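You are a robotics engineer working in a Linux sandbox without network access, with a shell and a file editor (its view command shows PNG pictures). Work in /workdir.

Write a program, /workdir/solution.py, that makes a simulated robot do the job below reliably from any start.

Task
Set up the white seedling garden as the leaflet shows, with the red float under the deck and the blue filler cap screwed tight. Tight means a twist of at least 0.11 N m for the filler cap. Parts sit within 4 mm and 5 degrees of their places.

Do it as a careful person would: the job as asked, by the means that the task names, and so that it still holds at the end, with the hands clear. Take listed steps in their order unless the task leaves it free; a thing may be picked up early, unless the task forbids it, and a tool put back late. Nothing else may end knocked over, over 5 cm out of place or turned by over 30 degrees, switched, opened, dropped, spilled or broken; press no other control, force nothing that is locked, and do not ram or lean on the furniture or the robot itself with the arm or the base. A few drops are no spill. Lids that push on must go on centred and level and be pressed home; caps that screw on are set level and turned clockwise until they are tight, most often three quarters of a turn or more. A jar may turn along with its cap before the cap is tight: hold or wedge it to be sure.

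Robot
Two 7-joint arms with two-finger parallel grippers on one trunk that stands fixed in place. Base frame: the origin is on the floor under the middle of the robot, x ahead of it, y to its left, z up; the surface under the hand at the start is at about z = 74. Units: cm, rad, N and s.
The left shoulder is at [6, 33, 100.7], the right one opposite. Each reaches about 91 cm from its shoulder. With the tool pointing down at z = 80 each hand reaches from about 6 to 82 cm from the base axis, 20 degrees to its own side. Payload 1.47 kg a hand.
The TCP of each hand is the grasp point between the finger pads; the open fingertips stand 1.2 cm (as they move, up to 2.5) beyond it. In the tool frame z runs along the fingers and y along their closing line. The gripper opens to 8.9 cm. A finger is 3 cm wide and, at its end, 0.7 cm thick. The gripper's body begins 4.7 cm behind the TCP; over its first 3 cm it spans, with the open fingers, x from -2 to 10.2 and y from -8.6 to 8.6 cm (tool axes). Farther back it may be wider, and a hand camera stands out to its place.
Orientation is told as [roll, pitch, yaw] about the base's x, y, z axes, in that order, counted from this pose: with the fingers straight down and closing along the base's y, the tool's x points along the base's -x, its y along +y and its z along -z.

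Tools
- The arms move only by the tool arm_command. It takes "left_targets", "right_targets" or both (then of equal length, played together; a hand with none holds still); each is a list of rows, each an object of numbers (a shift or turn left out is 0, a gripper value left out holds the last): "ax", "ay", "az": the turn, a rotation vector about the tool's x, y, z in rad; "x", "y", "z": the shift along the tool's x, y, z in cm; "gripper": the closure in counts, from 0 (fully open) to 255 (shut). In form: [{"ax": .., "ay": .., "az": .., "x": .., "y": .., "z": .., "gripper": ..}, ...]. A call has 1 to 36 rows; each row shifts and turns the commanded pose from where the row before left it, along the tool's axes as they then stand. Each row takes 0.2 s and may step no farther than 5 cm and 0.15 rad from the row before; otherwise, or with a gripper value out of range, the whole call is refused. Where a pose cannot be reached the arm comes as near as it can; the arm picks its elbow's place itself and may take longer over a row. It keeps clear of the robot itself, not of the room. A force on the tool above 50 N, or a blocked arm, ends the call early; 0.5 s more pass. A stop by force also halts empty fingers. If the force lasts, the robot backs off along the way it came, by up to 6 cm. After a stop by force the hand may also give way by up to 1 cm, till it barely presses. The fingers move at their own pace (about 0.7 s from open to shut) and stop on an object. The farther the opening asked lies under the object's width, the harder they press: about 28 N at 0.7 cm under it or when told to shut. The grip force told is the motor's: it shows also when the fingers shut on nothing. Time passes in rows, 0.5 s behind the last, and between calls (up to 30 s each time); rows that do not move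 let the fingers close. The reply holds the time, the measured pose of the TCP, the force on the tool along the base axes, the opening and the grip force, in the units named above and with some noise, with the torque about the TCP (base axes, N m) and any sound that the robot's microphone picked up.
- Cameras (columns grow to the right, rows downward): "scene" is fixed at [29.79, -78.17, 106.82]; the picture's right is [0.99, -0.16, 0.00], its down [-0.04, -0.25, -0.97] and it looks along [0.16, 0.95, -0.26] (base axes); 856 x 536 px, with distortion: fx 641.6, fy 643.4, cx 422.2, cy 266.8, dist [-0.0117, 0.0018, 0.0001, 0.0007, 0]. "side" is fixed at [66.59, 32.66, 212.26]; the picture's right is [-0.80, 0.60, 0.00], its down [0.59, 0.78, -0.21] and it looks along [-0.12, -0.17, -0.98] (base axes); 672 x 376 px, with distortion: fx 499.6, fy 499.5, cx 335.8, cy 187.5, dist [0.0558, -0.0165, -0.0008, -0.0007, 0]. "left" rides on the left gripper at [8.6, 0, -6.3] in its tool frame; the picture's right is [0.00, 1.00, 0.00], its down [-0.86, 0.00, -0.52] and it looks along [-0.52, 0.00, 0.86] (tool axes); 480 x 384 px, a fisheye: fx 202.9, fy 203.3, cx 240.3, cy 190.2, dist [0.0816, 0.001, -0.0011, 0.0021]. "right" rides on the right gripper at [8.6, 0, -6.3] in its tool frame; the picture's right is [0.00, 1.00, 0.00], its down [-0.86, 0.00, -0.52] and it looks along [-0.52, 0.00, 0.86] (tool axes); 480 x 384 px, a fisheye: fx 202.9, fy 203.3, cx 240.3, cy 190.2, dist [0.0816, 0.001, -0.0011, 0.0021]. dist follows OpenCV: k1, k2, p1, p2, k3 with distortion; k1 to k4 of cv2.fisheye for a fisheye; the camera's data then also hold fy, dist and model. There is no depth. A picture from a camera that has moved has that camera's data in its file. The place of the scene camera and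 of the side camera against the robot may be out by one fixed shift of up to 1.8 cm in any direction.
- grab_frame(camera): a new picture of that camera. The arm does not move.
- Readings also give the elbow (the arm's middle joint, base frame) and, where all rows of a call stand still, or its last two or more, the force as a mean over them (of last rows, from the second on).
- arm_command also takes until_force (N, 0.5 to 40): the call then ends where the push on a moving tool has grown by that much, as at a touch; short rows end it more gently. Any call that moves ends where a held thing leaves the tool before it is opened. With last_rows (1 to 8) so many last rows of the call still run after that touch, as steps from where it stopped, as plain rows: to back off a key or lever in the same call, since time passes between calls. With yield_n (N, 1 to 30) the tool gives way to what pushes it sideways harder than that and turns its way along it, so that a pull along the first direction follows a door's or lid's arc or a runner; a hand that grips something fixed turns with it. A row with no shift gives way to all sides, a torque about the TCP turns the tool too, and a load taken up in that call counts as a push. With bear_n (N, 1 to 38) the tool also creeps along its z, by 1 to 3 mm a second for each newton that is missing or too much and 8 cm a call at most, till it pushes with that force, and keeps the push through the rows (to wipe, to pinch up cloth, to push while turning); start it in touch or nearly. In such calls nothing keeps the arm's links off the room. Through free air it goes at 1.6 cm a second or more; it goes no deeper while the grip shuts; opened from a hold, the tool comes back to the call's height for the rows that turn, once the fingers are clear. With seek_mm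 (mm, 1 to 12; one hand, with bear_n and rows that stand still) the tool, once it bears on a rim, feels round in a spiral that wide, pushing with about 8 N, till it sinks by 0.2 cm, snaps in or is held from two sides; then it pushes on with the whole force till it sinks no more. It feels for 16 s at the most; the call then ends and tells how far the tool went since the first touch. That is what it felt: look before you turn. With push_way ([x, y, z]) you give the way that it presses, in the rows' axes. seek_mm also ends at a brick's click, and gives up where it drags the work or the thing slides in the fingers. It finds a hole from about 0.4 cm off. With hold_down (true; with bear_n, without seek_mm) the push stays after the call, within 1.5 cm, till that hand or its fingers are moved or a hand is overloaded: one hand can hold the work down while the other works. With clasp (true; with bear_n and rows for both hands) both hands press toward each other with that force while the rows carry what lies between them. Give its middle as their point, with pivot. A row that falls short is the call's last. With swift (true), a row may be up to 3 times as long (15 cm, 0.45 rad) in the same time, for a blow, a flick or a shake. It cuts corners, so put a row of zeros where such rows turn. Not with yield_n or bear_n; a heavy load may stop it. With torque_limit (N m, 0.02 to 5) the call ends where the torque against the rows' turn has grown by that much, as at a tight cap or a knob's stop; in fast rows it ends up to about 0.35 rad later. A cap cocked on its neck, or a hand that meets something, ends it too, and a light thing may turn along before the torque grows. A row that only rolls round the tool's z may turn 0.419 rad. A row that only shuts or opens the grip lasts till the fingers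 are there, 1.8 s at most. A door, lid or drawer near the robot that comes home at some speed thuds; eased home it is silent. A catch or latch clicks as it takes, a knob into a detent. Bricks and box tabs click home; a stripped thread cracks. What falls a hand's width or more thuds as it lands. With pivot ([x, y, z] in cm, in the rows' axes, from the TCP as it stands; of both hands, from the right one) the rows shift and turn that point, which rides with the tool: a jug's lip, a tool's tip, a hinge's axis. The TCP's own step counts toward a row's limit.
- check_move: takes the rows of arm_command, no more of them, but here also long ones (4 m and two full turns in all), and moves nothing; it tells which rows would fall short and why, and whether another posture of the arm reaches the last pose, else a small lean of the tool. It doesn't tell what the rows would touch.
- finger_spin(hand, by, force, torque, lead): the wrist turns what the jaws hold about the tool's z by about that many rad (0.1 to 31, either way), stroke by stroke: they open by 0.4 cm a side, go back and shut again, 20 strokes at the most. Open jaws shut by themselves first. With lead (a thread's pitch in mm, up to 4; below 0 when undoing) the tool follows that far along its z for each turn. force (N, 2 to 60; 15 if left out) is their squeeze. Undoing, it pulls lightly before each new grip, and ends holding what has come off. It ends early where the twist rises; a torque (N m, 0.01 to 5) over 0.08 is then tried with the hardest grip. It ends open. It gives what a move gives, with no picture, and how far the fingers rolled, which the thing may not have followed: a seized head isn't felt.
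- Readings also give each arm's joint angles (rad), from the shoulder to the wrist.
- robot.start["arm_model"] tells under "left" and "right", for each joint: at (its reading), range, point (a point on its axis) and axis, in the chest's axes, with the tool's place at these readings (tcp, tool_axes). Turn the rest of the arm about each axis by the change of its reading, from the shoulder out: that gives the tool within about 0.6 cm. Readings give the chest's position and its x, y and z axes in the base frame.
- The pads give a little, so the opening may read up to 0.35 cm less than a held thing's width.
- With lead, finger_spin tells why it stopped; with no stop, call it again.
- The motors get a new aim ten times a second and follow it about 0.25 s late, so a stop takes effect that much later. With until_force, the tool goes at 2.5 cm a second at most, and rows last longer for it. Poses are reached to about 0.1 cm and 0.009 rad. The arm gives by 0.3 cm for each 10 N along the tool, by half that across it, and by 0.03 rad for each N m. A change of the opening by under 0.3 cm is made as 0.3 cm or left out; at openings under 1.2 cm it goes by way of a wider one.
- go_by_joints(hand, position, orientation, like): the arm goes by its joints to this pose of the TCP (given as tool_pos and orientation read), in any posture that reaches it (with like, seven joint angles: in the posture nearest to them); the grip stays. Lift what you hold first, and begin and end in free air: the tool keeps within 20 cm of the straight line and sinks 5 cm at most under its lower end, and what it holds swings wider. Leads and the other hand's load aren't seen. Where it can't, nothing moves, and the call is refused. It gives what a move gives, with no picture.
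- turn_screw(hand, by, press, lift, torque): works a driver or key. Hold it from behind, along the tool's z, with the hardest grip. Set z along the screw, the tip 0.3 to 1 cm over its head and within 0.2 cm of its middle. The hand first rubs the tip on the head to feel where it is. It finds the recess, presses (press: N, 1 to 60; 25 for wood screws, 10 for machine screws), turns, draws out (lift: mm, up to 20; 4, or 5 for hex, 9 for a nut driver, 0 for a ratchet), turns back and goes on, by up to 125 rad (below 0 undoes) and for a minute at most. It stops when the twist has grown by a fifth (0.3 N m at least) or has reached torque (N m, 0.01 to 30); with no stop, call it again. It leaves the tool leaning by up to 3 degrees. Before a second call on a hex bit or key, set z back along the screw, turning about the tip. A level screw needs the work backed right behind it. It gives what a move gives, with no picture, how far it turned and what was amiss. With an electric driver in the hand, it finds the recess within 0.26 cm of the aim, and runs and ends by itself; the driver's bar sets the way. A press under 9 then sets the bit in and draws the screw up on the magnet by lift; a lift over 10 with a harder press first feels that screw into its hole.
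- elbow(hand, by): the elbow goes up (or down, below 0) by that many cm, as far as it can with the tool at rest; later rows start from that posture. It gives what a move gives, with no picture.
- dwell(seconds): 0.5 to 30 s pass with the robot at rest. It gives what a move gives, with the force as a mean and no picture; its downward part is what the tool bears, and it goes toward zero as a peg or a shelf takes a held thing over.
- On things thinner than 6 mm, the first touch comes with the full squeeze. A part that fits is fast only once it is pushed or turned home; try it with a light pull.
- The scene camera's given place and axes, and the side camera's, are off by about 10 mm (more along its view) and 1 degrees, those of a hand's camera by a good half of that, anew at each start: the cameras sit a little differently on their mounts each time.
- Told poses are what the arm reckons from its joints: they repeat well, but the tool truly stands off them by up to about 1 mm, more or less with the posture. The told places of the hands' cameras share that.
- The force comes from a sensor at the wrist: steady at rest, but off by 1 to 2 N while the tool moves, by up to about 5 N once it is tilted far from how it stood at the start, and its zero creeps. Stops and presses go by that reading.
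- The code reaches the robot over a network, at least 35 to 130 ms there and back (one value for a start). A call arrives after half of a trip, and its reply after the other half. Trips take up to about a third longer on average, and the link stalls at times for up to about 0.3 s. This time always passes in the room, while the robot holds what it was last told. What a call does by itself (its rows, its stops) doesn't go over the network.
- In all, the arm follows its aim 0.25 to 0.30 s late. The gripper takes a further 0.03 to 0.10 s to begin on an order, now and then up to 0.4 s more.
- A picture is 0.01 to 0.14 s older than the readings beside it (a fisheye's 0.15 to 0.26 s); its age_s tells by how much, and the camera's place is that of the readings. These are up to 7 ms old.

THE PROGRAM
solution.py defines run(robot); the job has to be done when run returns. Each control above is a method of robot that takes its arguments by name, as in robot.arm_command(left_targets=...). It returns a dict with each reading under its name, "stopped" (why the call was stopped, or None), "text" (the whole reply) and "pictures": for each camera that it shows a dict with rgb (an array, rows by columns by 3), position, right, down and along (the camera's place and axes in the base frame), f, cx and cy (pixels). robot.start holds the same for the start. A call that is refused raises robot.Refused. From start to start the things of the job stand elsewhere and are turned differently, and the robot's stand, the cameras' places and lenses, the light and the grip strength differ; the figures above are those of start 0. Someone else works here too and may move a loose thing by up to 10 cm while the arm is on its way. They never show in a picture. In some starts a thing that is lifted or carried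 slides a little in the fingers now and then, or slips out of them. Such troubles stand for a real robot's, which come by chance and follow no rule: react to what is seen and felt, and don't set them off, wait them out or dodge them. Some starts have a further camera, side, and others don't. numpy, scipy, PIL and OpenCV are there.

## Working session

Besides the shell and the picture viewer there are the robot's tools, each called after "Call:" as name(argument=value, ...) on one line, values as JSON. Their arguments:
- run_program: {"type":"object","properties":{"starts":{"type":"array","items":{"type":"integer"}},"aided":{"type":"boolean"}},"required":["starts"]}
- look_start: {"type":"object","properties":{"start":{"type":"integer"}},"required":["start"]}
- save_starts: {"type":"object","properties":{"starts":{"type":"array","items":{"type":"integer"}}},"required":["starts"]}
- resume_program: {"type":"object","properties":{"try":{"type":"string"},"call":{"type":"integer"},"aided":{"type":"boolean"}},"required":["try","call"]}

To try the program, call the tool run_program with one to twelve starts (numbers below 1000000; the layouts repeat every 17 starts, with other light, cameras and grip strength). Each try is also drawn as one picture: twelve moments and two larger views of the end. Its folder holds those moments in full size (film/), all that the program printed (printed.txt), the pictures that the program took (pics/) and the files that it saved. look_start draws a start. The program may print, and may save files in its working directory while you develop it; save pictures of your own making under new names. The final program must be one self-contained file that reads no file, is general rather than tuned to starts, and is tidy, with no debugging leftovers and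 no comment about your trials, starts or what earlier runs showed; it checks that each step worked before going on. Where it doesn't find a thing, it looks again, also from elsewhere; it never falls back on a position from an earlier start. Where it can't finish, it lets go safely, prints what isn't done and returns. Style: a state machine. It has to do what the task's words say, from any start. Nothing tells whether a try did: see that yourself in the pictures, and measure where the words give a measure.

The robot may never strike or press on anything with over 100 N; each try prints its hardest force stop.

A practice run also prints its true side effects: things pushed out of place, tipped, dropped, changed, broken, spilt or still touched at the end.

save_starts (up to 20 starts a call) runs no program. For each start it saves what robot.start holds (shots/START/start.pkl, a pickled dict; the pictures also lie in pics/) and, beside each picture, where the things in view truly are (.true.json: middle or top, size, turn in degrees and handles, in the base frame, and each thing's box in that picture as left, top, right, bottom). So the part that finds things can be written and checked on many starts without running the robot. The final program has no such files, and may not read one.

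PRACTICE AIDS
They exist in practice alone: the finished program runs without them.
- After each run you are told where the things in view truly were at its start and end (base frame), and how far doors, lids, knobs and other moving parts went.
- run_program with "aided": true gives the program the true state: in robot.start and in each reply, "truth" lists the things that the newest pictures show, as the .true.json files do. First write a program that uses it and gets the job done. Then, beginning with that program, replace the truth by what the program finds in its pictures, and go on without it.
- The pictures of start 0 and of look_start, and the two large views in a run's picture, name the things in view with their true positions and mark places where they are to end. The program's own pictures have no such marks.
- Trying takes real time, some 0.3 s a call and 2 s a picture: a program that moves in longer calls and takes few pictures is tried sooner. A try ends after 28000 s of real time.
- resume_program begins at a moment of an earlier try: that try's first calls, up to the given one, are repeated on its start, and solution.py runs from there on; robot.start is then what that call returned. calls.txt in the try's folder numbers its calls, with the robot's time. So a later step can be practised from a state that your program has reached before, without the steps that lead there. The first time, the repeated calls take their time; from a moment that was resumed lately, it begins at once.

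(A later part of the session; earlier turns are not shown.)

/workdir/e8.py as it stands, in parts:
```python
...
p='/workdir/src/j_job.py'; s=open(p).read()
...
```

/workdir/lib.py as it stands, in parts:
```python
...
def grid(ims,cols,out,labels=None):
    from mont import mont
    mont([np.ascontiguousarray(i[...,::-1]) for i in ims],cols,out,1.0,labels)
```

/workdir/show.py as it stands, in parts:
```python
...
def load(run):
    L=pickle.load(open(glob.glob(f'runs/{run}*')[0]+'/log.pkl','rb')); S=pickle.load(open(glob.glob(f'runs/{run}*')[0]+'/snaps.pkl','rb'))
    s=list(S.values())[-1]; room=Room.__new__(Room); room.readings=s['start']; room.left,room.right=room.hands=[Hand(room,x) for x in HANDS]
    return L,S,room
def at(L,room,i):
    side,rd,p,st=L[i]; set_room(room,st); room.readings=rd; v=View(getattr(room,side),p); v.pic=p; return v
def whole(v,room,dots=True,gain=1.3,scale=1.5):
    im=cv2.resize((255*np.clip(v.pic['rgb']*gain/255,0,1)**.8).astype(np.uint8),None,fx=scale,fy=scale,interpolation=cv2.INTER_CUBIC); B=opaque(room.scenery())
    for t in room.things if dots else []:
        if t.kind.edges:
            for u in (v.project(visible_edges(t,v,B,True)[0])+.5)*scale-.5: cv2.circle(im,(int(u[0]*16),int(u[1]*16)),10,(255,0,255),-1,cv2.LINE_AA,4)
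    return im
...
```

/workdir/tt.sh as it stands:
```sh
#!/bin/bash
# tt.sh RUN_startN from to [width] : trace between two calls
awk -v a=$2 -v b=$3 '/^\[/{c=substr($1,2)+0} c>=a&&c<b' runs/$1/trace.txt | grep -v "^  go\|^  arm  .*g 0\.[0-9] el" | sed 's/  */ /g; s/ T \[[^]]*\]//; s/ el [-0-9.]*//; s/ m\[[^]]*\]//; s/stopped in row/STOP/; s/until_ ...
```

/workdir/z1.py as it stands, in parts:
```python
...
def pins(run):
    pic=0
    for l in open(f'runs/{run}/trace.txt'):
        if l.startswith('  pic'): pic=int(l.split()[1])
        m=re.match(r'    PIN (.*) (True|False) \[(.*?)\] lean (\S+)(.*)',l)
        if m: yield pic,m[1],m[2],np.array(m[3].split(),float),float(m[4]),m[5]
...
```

View /workdir/runs/035_start141/film.png

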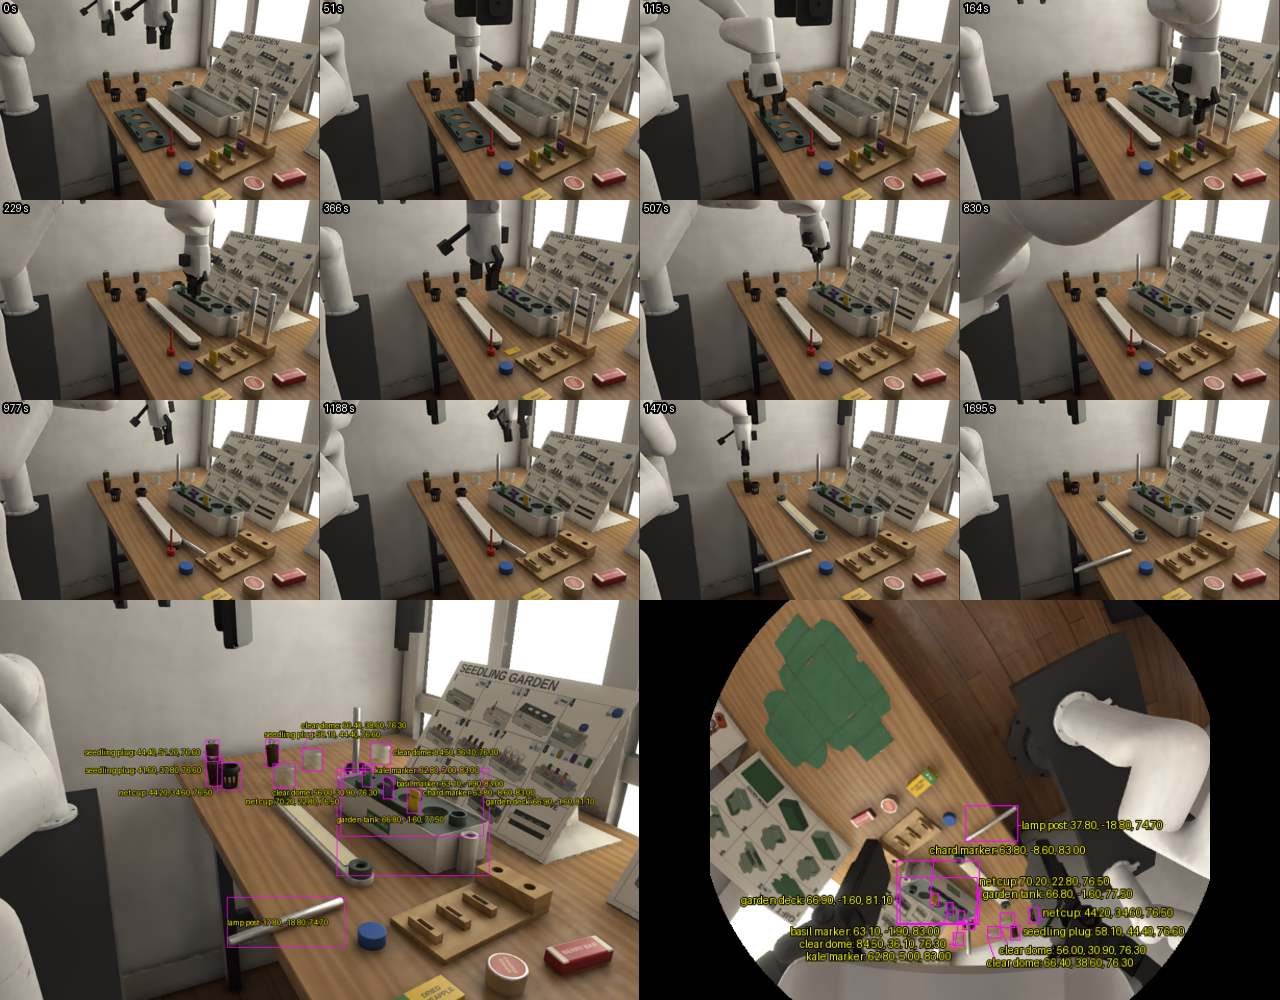

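```bash
cd /workdir && grep -n "^     !" runs/035_start141/trace.txt | cut -c1-160 | head -20; ./tt.sh 035_start141 596 660 150 | grep -v "fit \|best \|find " | head -50
```

```text
218:     ! [('heard', 'thud')]
458:     ! [('heard', 'thud')]
773:     ! [('heard', 'thud, thud, thud')]
[596] CHOOSE t=1165
SAY No hand has a way to take the post from where it seems to be.
HOOK GAVE UP ["post at the cap's end"]
[596] CHOOSE t=1165
[596] APPROACH t=1165 lamp bar [49.55 0.84] left tilt 0.15
 pic 152
 pic 153
 pic 154
[606] GRASP t=1200
 arm {'uf': 4.0} [49.71,4.41,81.57] F [0.0,0.5,-0.7] w 5.25 g 0.1 2.3s 
 pic 155
 arm {'uf': 4.0} [49.7,4.4,78.08] F [-0.4,0.4,-0.5] w 5.25 g 0.0 2.3s 
 pic 156
 arm [49.7,4.4,78.08] F [-0.5,0.5,0.0] w 4.22 g 26.9 1.6s 
 arm [49.73,4.42,87.13] F [0.1,0.4,-2.2] w 4.22 g 27.5 1.5s 
[616] CARRY t=1212
HOOK drop lamp bar at [61.15 -1.27 96.4 ] speed 11
 arm [66.52,2.2,101.14] F [-0.3,0.4,-0.3] w 0.0 g 20.7 1.4s 
 ! [('heard', 'thud, thud, thud')]
SAY Setback: the left arm was stopped, or lost its load, on its way
[620] RECOVER t=1217
 arm {'uf': 8} [66.32,2.24,104.63] F [-0.1,0.4,-0.7] w 5.0 g 0.0 2.1s 
[622] CHOOSE t=1220
[622] SEARCH t=1220
 pic 157
 pic 158
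 pic 159
 pic 160
 pic 161
 pic 162
 PIN lamp bar True [51.54 1.17 74.18] lean 0.04 
 pic 163
 pic 164
 pic 165
 PIN float False [ 66.05 -38.36 75.2 ] lean 1.57 
 pic 166
 pic 167
 pic 168
 PIN float False [ 65.7 -38.28 75.2 ] lean 1.57 
 pic 169
 pic 170
 pic 171
 PIN net cup False [31.12 11.93 77.21] lean 0.00 
 pic 172
 pic 173
 pic 174
 PIN net cup False [70.11 22.92 77.21] lean 0.00 e [-0.1 0.1 0. ]
 pic 175
 pic 176
 pic 177
```

```bash
cd /workdir && cat > z9.py <<'E'
from z1 import *
def first_pins(run,name):
    return [p for p in pins(run) if p[1]==name]
if __name__=='__main__':
  ims=[];labels=[]
  for n in (137,138,139,140):
    run=f'035_start{n}'; L,S,room=load(run); P=first_pins(run,'post'); pic=P[0][0]
    for i in (pic-4,pic-1): 
        v=at(L,room,i); ims.append(whole(v,room,False,scale=1)[:330]); labels.append(f'{n}:{i}')
  lib.grid(ims,4,'v/a.png',labels)
E
python3 z9.py; grep -A12 "HOOK drop post" runs/035_start139/trace.txt | grep -v "go \|arm " | head; grep "find post" runs/035_start1{38,39,40,41}/trace.txt | cut -c15-150 | awk -F/ '{c[$1]++} c[$1]<=4'
```

```text
HOOK drop post at the cap's end at [ 65.55 -23.54  92.58] speed 2
[289] RECOVER t=396
[291] CHOOSE t=400
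[291] SEARCH t=400
  pic 64
138/trace.txt:    find post lean 1.6 z 75 0.67[ 80.3 -64.2] 0.51[ 80.7 -45.2] 0.36[ 78.9 -61.7]
138/trace.txt:    find post lean 0.0 z 80 0.31[69.6 -5.3]
138/trace.txt:    find post lean 1.6 z 81 0.36[64.6 -2.1]
138/trace.txt:    find post lean 0.0 z 74 0.57[100.4 -55.7]
139/trace.txt:    find post lean 0.0 z 74 0.39[77.2 21.8]
139/trace.txt:    find post lean 1.6 z 75 0.61[ 80.9 -44.8] 0.56[ 81.  -38.1] 0.53[ 80.8 -58.2]
139/trace.txt:    find post lean 0.0 z 80 0.66[69.8  9.9]
139/trace.txt:    find post lean 1.6 z 81 0.49[62.3 -9.6] 0.47[64.5  5.4] 0.38[ 60.3 -14.7]
140/trace.txt:    find post lean 1.6 z 75 0.80[ 76.1 -31.8] 0.69[ 76.  -48.4]
140/trace.txt:    find post lean 1.6 z 75 0.71[ 76.  -52.8] 0.70[ 76.1 -69.8] 0.62[ 76.  -43.4]
140/trace.txt:    find post lean 0.0 z 80 0.47[59.  -8.5] 0.33[63.1  3.2]
140/trace.txt:    find post lean 1.6 z 81 0.45[57.5  8.4] 0.44[58.9 -8.5] 0.43[58.1  6.3]
141/trace.txt:    find post lean 0.0 z 74 0.56[100.5 -16.6]
141/trace.txt:    find post lean 1.6 z 75 0.74[ 80.9 -45. ] 0.74[ 80.9 -62.3] 0.68[ 80.9 -58.2]
141/trace.txt:    find post lean 0.0 z 80 0.36[67.1 10.9]
141/trace.txt:    find post lean 1.6 z 81 0.43[62.1 -4.6] 0.39[60.8 12.3] 0.31[61.  -7.4]
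```

View /workdir/v/a.png

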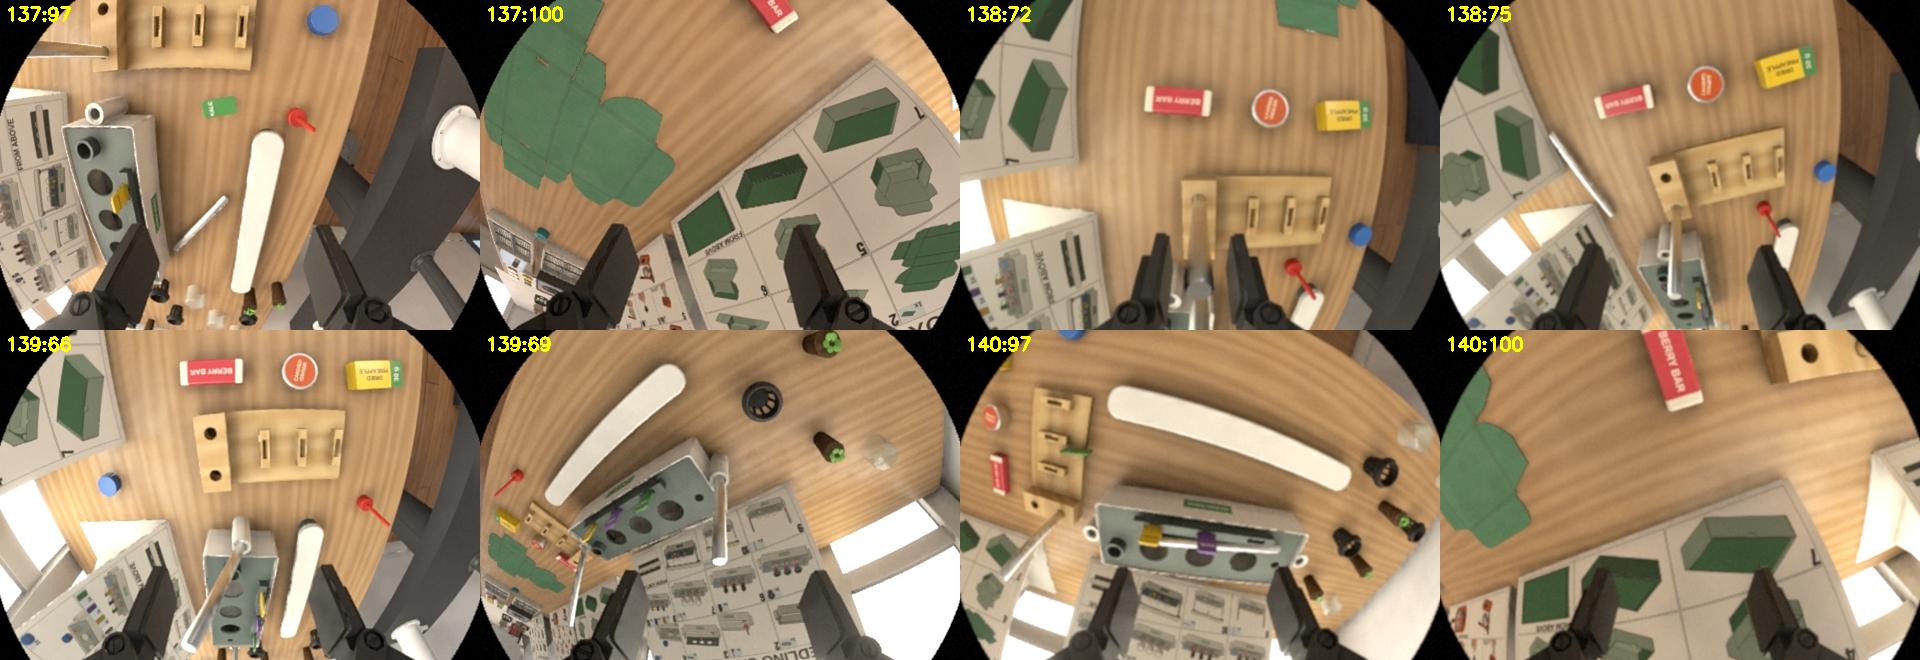

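```bash
cd /workdir && ls && wc -l src/*.py && cat src/a_head.py src/b_shape.py src/c_solid.py src/d_parts.py
```

```text
__pycache__
base0.py
build.sh
c1.py
dev
e1.py
e10.py
e11.py
e12.py
e13.py
e2.py
e3.py
e4.py
e5.py
e6.py
e7.py
e8.py
e9.py
ed.py
fake.py
jobs.pkl
lay.py
lib.py
m1.py
m2.py
m3.py
mkjobs.py
mkjobs2.py
mont.py
o1.txt
o2.txt
off.py
p004.pkl
p1.txt
p2.txt
pics
plans.py
resume.py
rooms.pkl
rooms.py
runs
shapefit.py
shots
show.py
sim.py
solution.py
src
src_020
src_031
src_032
src_034
start0
sum.py
surv.py
t1.py
t2.py
t3.py
t4.py
t5.py
t6.py
t7.py
t8.py
t9.py
top.py
tr.sh
tt.sh
u1.py
u2.py
u3.py
u4.py
v
vis0.py
w1.py
w2.py
w3.py
w4.py
w5.py
w6.py
w7.py
w8.py
x1.py
x2.py
x3.py
x4.py
x5.py
y1.py
y2.py
y3.py
y4.py
y5.py
y6.py
y7.py
y8.py
y9.py
z1.py
z2.py
z3.py
z4.py
z5.py
z6.py
z7.py
z8.py
z9.py
    99 src/a_head.py
    72 src/b_shape.py
    68 src/c_solid.py
   206 src/d_parts.py
   123 src/e_arm.py
   302 src/f_sight.py
   295 src/g_hand.py
   276 src/h_room.py
   209 src/i_plan.py
   407 src/j_job.py
  2057 total
"""Assemble the seedling garden as its leaflet shows.

A state machine takes the leaflet's steps in order: float, deck, filler cap, net cups, plugs,
domes, markers, posts, lamp bar. Parts are found and measured by fitting their shapes to the
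hand cameras' pictures, and each step is checked before the next begins. Units: cm, rad, N.
"""
from collections import namedtuple
from contextlib import suppress
from copy import copy
from itertools import chain, product

import cv2
import numpy as np
from scipy import ndimage
from scipy.sparse.csgraph import dijkstra
from scipy.spatial.transform import Rotation

TABLE = 74.0
AHEAD, LEFT, UP = np.eye(3)
TOOL_DOWN = np.diag([-1.0, 1.0, -1.0])
HANDS = ("left", "right")


class Setback(Exception):
    """A step went wrong in a way that another attempt may mend."""


class Unreachable(Setback):
    """An arm has no clear posture or way for a move; it hasn't moved."""


# ---------------------------------------------------------------- poses (4 x 4 matrices)

def turn(vector):
    """The rotation matrix of a rotation vector."""
    return cv2.Rodrigues(np.asarray(vector, float))[0]


def turn_of(matrix):
    """The rotation vector of a rotation matrix or pose."""
    return Rotation.from_matrix(matrix[:3, :3]).as_rotvec()


def pose(position=(0, 0, 0), rotation=None):
    out = np.eye(4)
    out[:3, 3] = position
    if rotation is not None:
        out[:3, :3] = rotation
    return out


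def upright(x, y, z, yaw=0.0):
    return pose((x, y, z), turn((0, 0, yaw)))


def spins(count):
    """So many even turns about z."""
    return [upright(0, 0, 0, 2 * np.pi * k / count) for k in range(count)]


def nudge(six):
    """The pose of three shifts and a rotation vector."""
    return pose(six[:3], turn(six[3:]))


def inverse(frame):
    return pose(-frame[:3, :3].T @ frame[:3, 3], frame[:3, :3].T)


def carry(frame, points):
    """Points of a frame, or of each of a stack of frames, in the axes that it is given in."""
    shift = frame[:3, 3] if frame.ndim == 2 else frame[..., None, :3, 3]
    return np.asarray(points, float) @ frame[..., :3, :3].swapaxes(-1, -2) + shift


def raised(frame, height):
    return pose((0, 0, height)) @ frame


def yaw_of(frame):
    return float(np.arctan2(-frame[0, 1], frame[1, 1]))


def lean_of(frame):
    return float(np.arccos(np.clip(frame[2, 2], -1, 1)))


def wrap(angle, period=2 * np.pi):
    return (angle + period / 2) % period - period / 2


def norm(vectors):
    return np.linalg.norm(vectors, axis=-1)


def unit(vectors):
    return vectors / (norm(vectors)[..., None] + 1e-12)


# ---------------------------------------------------------------- shapes as sampled edges

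def circle(radius, x=0.0, y=0.0, count=40):
    angle = np.arange(count) * 2 * np.pi / count
    return np.c_[x + radius * np.cos(angle), y + radius * np.sin(angle)]


def oblong(length, width, x=0.0, y=0.0, corner=0.0):
    """A rectangle's outline, anticlockwise, with rounded corners."""
    points = []
    for k, (sx, sy) in enumerate(((1, 1), (-1, 1), (-1, -1), (1, -1))):
        steps = np.linspace(0.02, 0.98, 3 + int(4 * corner)) if corner else np.array([0.5])
        angle = (k + steps) * np.pi / 2
        points.append(np.c_[x + sx * (length / 2 - corner) + corner * np.cos(angle),
                            y + sy * (width / 2 - corner) + corner * np.sin(angle)])
    return np.vstack(points)


class Edges:
    """Points on a shape's edges, each with its tangent and the normals of its two faces.

    An edge counts where it is on the shape's outline; a painted one wherever its first face
    shows. colour names what is expected on the inner side of the edge; None allows anything.
    """

    def __init__(self, colour, starts, ends, first, second, painted=False, spacing=0.4):
        counts = np.maximum(1, np.round(norm(ends - starts) / spacing).astype(int))
        index = np.repeat(np.arange(len(starts)), counts)
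        share = np.concatenate([(np.arange(n) + 0.5) / n for n in counts])[:, None]
        self.colour, self.painted = colour, painted
        self.points = starts[index] + share * (ends - starts)[index]
        self.tangents = unit(ends - starts)[index]
        self.first, self.second = first[index], second[index]

    def seen_from(self, eye):
        """The visible points, their tangents and the ways that lead out of the colour."""
        one = np.sum(self.first * (eye - self.points), axis=1) > 0
        two = np.sum(self.second * (eye - self.points), axis=1) > 0
        keep = one if self.painted else one != two
        outward = self.second if self.painted else self.first + self.second
        return self.points[keep], self.tangents[keep], outward[keep]


def loft(colour, rings, hole=False, spacing=0.4):
    """The edges of a solid, or of a hole, through outlines at rising heights."""
    grid = np.array([np.c_[outline, np.full(len(outline), z)] for outline, z in rings])
    ahead = np.roll(grid, -1, axis=1)
    sides = unit(np.cross(ahead[:-1] - grid[:-1], grid[1:] - grid[:-1])) * (-1 if hole else 1)
    lid = np.broadcast_to(UP, grid[:1].shape)
    faces = np.concatenate([-lid, sides, lid])
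    groups = [(grid, ahead, faces[:-1], faces[1:])]
    if not hole:
        groups.append((grid[:-1], grid[1:], np.roll(sides, 1, axis=1), sides))
    columns = [np.vstack([group[k].reshape(-1, 3) for group in groups]) for k in range(4)]
    return Edges(colour, *columns, spacing=spacing)


def prism(colour, outline, low, high, **options):
    return loft(colour, [(outline, low), (outline, high)], **options)


def lathe(colour, profile, x=0.0, y=0.0, **options):
    return loft(colour, [(circle(radius, x, y), z) for radius, z in profile], **options)


def painted(colour, outline, z, turned=(0, 0, 0)):
    """An outline that has the colour inside, on a face that looks up until it is turned."""
    starts = np.c_[outline, np.full(len(outline), z)] @ turn(turned).T
    ends, face = np.roll(starts, -1, axis=0), turn(turned) @ UP
    return Edges(colour, starts, ends, np.broadcast_to(face, starts.shape),
                 unit(np.cross(ends - starts, face)), painted=True, spacing=0.25)


# ---------------------------------------------------------------- shapes as solids

Solid = namedtuple("Solid", "frame half radius colour")


def block(length, width, low, high, x=0.0, y=0.0, colour=None):
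    """A box. One with a colour serves to spot its thing; if it has no height, for that alone."""
    half = np.array([length, width, high - low]) / 2
    return Solid(pose((x, y, (low + high) / 2)), half, norm(half), colour)


def peg(radius, low, high, x=0.0, y=0.0, colour=None):
    return block(2 * radius, 2 * radius, low, high, x, y, colour)._replace(radius=radius)


def placed(frame, solids):
    return [solid._replace(frame=frame @ solid.frame) for solid in solids]


def beads(solids):
    """Spheres (x, y, z, radius) that roughly fill the solids."""
    rows = []
    for frame, half, _, _ in (solid for solid in solids if solid.half[2]):
        size = np.clip(half.min(), 0.8, 2.6)
        counts = np.ceil(half / size / 1.3).astype(int)
        axes = [np.linspace(-1, 1, n) * (h - size) * (n > 1) for h, n in zip(half, counts)]
        centres = np.stack(np.meshgrid(*axes), axis=-1).reshape(-1, 3)
        rows.append(np.c_[carry(frame, centres), np.full(len(centres), size)])
    return np.vstack(rows)


class Bodies:
    """Solids, each a box cut to a cylinder about its own z, stacked for many queries at once."""

    def __init__(self, solids):
        solids = [solid for solid in solids if solid.half[2]] or solids
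        self.inward = np.array([inverse(solid.frame)[:3] for solid in solids], np.float32)
        self.halves = np.array([solid.half for solid in solids], np.float32).T[..., None]
        self.radii = np.array([solid.radius for solid in solids], np.float32)[:, None]

    def local(self, points):
        """The points' x, y and z in every solid's own frame."""
        flat = np.reshape(points, (-1, 3)).astype(np.float32)
        return (self.inward[..., :3] @ flat.T + self.inward[..., 3:]).swapaxes(0, 1)

    def distance(self, points):
        """How far each point lies outside the nearest solid; below zero inside one."""
        local = self.local(points)
        x, y, z = np.abs(local) - self.halves
        side = np.hypot(np.maximum(x, 0), np.maximum(y, 0)) + np.minimum(np.maximum(x, y), 0)
        side = np.maximum(side, np.hypot(local[0], local[1]) - self.radii)
        gap = np.hypot(np.maximum(side, 0), np.maximum(z, 0)) + np.minimum(np.maximum(side, z), 0)
        return gap.min(axis=0).reshape(np.shape(points)[:-1])

    def hide(self, eye, points, slack=0.1):
        """Which points lie inside a solid, or behind one as the eye sees it."""
        start = self.local(eye)
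        ray = self.local(points) - start + 1e-6
        one, two = (slack - self.halves - start) / ray, (self.halves - slack - start) / ray
        a = ray[0] ** 2 + ray[1] ** 2
        b = start[0] * ray[0] + start[1] * ray[1]
        c = start[0] ** 2 + start[1] ** 2 - (self.radii - slack) ** 2
        root = np.sqrt(np.maximum(b * b - a * c, 0))
        enter = np.maximum(np.minimum(one, two).max(axis=0), (-b - root) / a)
        leave = np.minimum(np.maximum(one, two).min(axis=0), (-b + root) / a)
        return ((enter < leave) & (enter > 0) & (enter < 1)).any(axis=0)


# ---------------------------------------------------------------- the parts

# Colours as log(red / green), log(green / blue) and 0.3 log(brightness), less the table's.
COLOURS = {
    "white": (-0.23, -0.28, 0.1), "slate": (-0.37, -0.25, -0.14), "black": (-0.17, -0.24, -0.45),
    "brown": (0.13, 0.15, -0.42), "clear": (-0.17, -0.2, 0.07), "red": (1.0, -0.12, -0.17),
    "blue": (-0.7, -0.84, -0.05), "green": (-0.57, 0.38, -0.12), "purple": (0.1, -0.75, -0.15),
    "yellow": (0.0, 1.15, -0.08), "steel": (-0.2, -0.22, 0.0)}

# The fingertips reach down to point and close along a line over width, starting from opening.
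# A grip with a cost is a second choice.
Grip = namedtuple("Grip", "point closing width opening cost", defaults=(0,))
# A kind looks the same in so many places in one turn about its z; ROUND stands for any turn.
# It can rest on a floor when turned about its y by any of its leans. Once it has toppled, it is
# taken by a pinch about a point. It counts as seen where the least share of its edges is found.
Kind = namedtuple("Kind", "name solids edges places grips leans pinches least tell",
                  defaults=(1, (), (0,), (), 0.4, None))
# A tell bears out a part whose edges could be mistaken. Of its points that face a camera, a
# share above low must have tints that pass the test, and a share above high leaves no doubt.
Tell = namedtuple("Tell", "points normals test low high")
ROUND, LYING, INVERTED = 24, np.pi / 2, np.pi

HOLE_XS, HOLE_Y, RAIL_Y = (-6.8, 0.0, 6.8), 1.2, -3.8
STEM_X, NECK_X, SOCKET_X = -12.2, 12.2, 16.3
PLATE, RAIL_TOP, NECK_TOP = 0.4, 1.9, 2.2
FOOT, FLOOR, LEDGE, RIM, SOCKET_TOP = 0.2, 0.55, 6.0, 7.07, 6.57

TANK = Kind(
    "tank",
    [block(30, 11, RIM, RIM, colour="white"), block(30, 11, 0, FLOOR),
     peg(1.6, FLOOR, 2.0, STEM_X, HOLE_Y)]
    + [block(29.6, 0.7, 0, RIM, y=y) for y in (-5.15, 5.15)]
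    + [block(0.7, 10.6, 0, RIM, x) for x in (-14.65, 14.65)]
    + [peg(1.37, 0, SOCKET_TOP, x) for x in (-SOCKET_X, SOCKET_X)]
    + [peg(1.37, SOCKET_TOP, SOCKET_TOP, x, colour="white") for x in (-SOCKET_X, SOCKET_X)]
    + [block(30, 0.5, RIM, RIM, y=y, colour="white") for y in (-5.3, 5.3)],
    [prism("white", oblong(30, 11, corner=0.4), FOOT, RIM),
     prism("slate", circle(1.6, STEM_X, HOLE_Y, 24), 0.5, 2.0, spacing=0.2)]
    + [prism("white", circle(1.37, x, 0, 24), FOOT, SOCKET_TOP) for x in (-SOCKET_X, SOCKET_X)])

DECK = Kind(
    "deck",
    [block(29.3, 10.3, 0, PLATE, colour="slate"), block(18.6, 1.25, PLATE, RAIL_TOP, y=RAIL_Y),
     peg(1.45, PLATE, NECK_TOP, NECK_X, HOLE_Y)],
    [prism("slate", oblong(29.3, 10.3), 0, PLATE),
     prism("slate", circle(0.7, STEM_X, HOLE_Y, 16), 0, PLATE, hole=True),
     painted("black", circle(1.05, NECK_X, HOLE_Y, 24), NECK_TOP)]
    + [prism("slate", circle(2.15, x, HOLE_Y), 0, PLATE, hole=True) for x in HOLE_XS]
    + [painted("black", oblong(2.55, 0.6, x, RAIL_Y), RAIL_TOP) for x in HOLE_XS],
    grips=[Grip((x, RAIL_Y, 1.2), closing, 1.25, 3.0, 0.1 * abs(x)) for x in (0, -3.4, 3.4)
           for closing in (LEFT, -LEFT)])

FLOAT = Kind(
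    "float", [peg(1.2, 0, 1.75, colour="red"), peg(0.3, 1.75, 8.1, colour="red")],
    [lathe("red", [(1.2, 0), (1.2, 1.75)]), lathe("red", [(0.3, 1.75), (0.3, 8.1)], spacing=0.25)],
    ROUND, [Grip((0, 0, 5.9), LEFT, 0.6, 2.6)], (0, LYING, 1.71),
    [Grip((0, 0, 6.0), LEFT, 0.6, 2.6), Grip((0, 0, 0.9), LEFT, 2.4, 4.0, 2)])

CAP = Kind(
    "cap", [peg(1.76, 0, 1.77, colour="blue")],
    [lathe("blue", [(1.76, 0), (1.76, 1.77)]), painted(None, circle(1.5), 0, (0, INVERTED, 0))],
    ROUND, [Grip((0, 0, 0.7), LEFT, 3.5, 5.2)], (0, LYING, INVERTED),
    [Grip((0, 0, 1.6), LEFT, 3.5, 5.2), Grip((0, 0, 0.9), UP, 1.77, 3.4, 4)])

CUP = Kind(
    "net cup",
    [peg(1.6, 0, 3.75, colour="black"), peg(1.9, 2.4, 3.75), peg(2.55, 3.75, 4.1, colour="black"),
     peg(2.15, 4.1, 5.0)],
    [lathe("black", [(1.45, 0), (2.08, 3.8)]), lathe("black", [(2.53, 3.8), (2.53, 4.18)]),
     lathe("black", [(2.22, 4.18), (2.09, 4.98)])],
    ROUND, [Grip((0, 0, 3.1), LEFT, 5.0, 6.6), Grip((0, 0, 4.3), LEFT, 4.35, 5.9, 8)],
    (0, 1.31, INVERTED), [Grip((0, 0, 3.9), LEFT, 5.0, 6.6), Grip((0, 0, 2.5), UP, 5.0, 6.6, 4)])

PLUG = Kind(
    "plug", [peg(1.33, 0, 3.5, colour="brown"), peg(1.58, 3.5, 5.2, colour="brown"),
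             peg(1.0, 5.8, 6.6, colour="green")],
    [lathe("brown", [(1.24, 0), (1.41, 2.5), (1.67, 5.17)])],
    ROUND, [Grip((0, 0, 4.2), LEFT, 3.3, 4.9)], (0, 1.49, INVERTED),
    [Grip((0, 0, 4.8), LEFT, 3.3, 4.9), Grip((0, 0, 1.5), LEFT, 2.9, 4.5, 2)],
    tell=Tell(np.c_[circle(0.6, count=12), np.full(12, 6.2)], 0.8 * UP,
              lambda tints: tints[:, 1] - tints[:, 0] > 0.25, 0.1, 0.35))

# All shows through a dome, but nothing looks dark.
SHELL = lathe("clear", [(2.53, 0), (2.5, 3.7), (2.25, 4.1), (1.7, 4.5), (0.8, 4.6)])
DOME = Kind(
    "dome", [peg(2.5, 0, 4.5, colour="clear")],
    [SHELL, prism("clear", circle(2.4), 0, 0.05, hole=True)],
    ROUND, [Grip((0, 0, 1.8), LEFT, 5.0, 6.6)], (0, LYING, INVERTED),
    [Grip((0, 0, 2.6), LEFT, 5.0, 6.6), Grip((0, 0, 2.3), UP, 4.6, 6.2, 4)],
    tell=Tell(SHELL.points, unit(SHELL.first + SHELL.second) * (SHELL.points[:, 2:] > 0.3),
              lambda tints: tints[:, 2] > -0.33, 0.8, 0.97))

MARKER_WIDTHS = ((1.5, 0), (2.1, 0.14), (2.4, 0.5), (2.4, 4.1), (2.1, 4.46), (1.5, 4.6))
MARKERS = [Kind(
    colour + " marker", [block(0.3, 2.4, 0, 4.6, colour=colour)],
    [loft(colour, [(oblong(0.27, width), z) for width, z in MARKER_WIDTHS], spacing=0.2)]
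    + [painted(None, oblong(0.5, 1.8, -3.33 * side), 0.135, (0, side * LYING, 0)) for side in (1, -1)],
    2, [Grip((0, 0, 2.6), LEFT, 2.4, 3.8)], (LYING,),
    [Grip((0, 0, 3.4), LEFT, 2.4, 3.8), Grip((0, 0, 2.3), UP, 4.6, 6.0, 4), Grip((0, 0, 2.8), AHEAD, 0.3, 2.0, 4)])
    for colour in ("green", "purple", "yellow")]

POST = Kind(
    "post", [peg(0.7, 0, 17, colour="steel")], [lathe(None, [(0.68, 0), (0.68, 17)])],
    ROUND, [Grip((0, 0, 13.5), LEFT, 1.4, 3.2)], (LYING,),
    [Grip((0, 0, z), LEFT, 1.4, 3.2, 0.2 * abs(z - 13)) for z in (13, 15.5, 9, 4)], 0.5)

BAR = Kind(
    "lamp bar",
    [block(36.4, 4.2, 2.2, 2.2, colour="white"), block(33, 4.2, 1.7, 2.75)]
    + [peg(1.85, 0, 2.75, x) for x in (-SOCKET_X, SOCKET_X)],
    [prism("white", oblong(36.4, 4.2, corner=1.9), 1.7, 2.75)]
    + [prism("slate", circle(1.8, x, 0, 24), 0, 1.7) for x in (-SOCKET_X, SOCKET_X)],
    2, [Grip((x, 0, 1.5), LEFT, 4.2, 5.2, 0.1 * abs(x)) for x in (0, -3.4, 3.4)], least=0.28)

# The rack's y runs from its markers to its posts.
RACK_MARKERS, RACK_POSTS = (0.0, 5.0, -5.0), ((-2.62, 11.7), (2.62, 11.7))
RACK = Kind(
    "rack",
    [block(9.9, 18, 0, 1.1, y=2.55), block(9.9, 3.9, 0, 3.8, y=11.7)]
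    + [block(4.7, 1.25, 1.1, 2.4, y=y) for y in RACK_MARKERS],
    [painted(None, oblong(9.9, 18, y=2.55), 1.1), painted(None, oblong(9.9, 3.9, y=11.7), 3.8)]
    + [painted(None, oblong(4.7, 1.25, y=y), 2.4) for y in RACK_MARKERS]
    + [painted("brown", circle(0.72, x, y, 16), 3.8) for x, y in RACK_POSTS])

# A leaflet leans back, toward its stand's y.
STAND = Kind("leaflet", [block(40, 13, 0, 4, y=10)] + [
    block(length, 6, 0, 0, length / 2 - 21.15, 3.2, "white") for length in (6, 30)], [])
SHEET = Kind("sheet", [block(42.3, 0.6, 0, 30.2, y=0.3)],
             [prism("white", oblong(42.3, 0.6, y=0.3), 0, 30.2, spacing=0.8)])
SHEET_ON_STAND = pose(rotation=turn((-0.49, 0, 0)))


def resting(kind, lean, floor):
    """The pose in which a thing of the kind lies on a floor at the given lean."""
    rotation = turn((0, lean, 0))
    heights = [edges.points @ rotation[2] for edges in kind.edges] if lean else [[0]]
    return pose((0, 0, floor - min(map(min, heights))), rotation)


class Thing:
    """Something in the room. It rides on its base, a thing or a hand, if it has one."""

    def __init__(self, kind, frame=np.eye(4), base=None):
        self.kind, self.name = kind, kind.name
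        self.base, self.riders, self.local = None, [], frame
        self.mount(base, frame)

    @property
    def frame(self):
        return self.base.frame @ self.local if self.base else self.local

    @frame.setter
    def frame(self, frame):
        self.local = inverse(self.base.frame) @ frame if self.base else frame

    @property
    def middle(self):
        points = beads(self.kind.solids)[:, :3]
        return carry(self.frame, (points.min(axis=0) + points.max(axis=0)) / 2)

    @property
    def outline(self):
        return carry(self.frame, np.vstack([edges.points for edges in self.kind.edges]))

    @property
    def floor(self):
        return self.outline[:, 2].min()

    def mount(self, base, local=None):
        """Let it ride on another base, or on none, where it is or at the given place on it."""
        frame = self.frame
        if self.base:
            self.base.riders.remove(self)
        if base:
            base.riders.append(self)
        self.base = base
        self.frame = frame
        if local is not None:
            self.local = local

    def root(self):
        return self.base.root() if isinstance(self.base, Thing) else self

    def group(self):
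        """The thing and all that rides on it."""
        return [self] + [thing for rider in self.riders for thing in rider.group()]

    def solids(self, origin=np.eye(4)):
        """The solids of its group, as seen from the given frame."""
        return [solid for thing in self.group()
                for solid in placed(inverse(origin) @ thing.frame, thing.kind.solids)]


def loaded_rack():
    rack = Thing(RACK)
    for kind, y in zip(MARKERS, RACK_MARKERS):
        Thing(kind, upright(0, y, 1.2, np.pi / 2), rack)
    for x, y in RACK_POSTS:
        Thing(POST, pose((x, y, 1.0)), rack)
    return rack


def leaflet():
    return Thing(SHEET, SHEET_ON_STAND, Thing(STAND)).base
```

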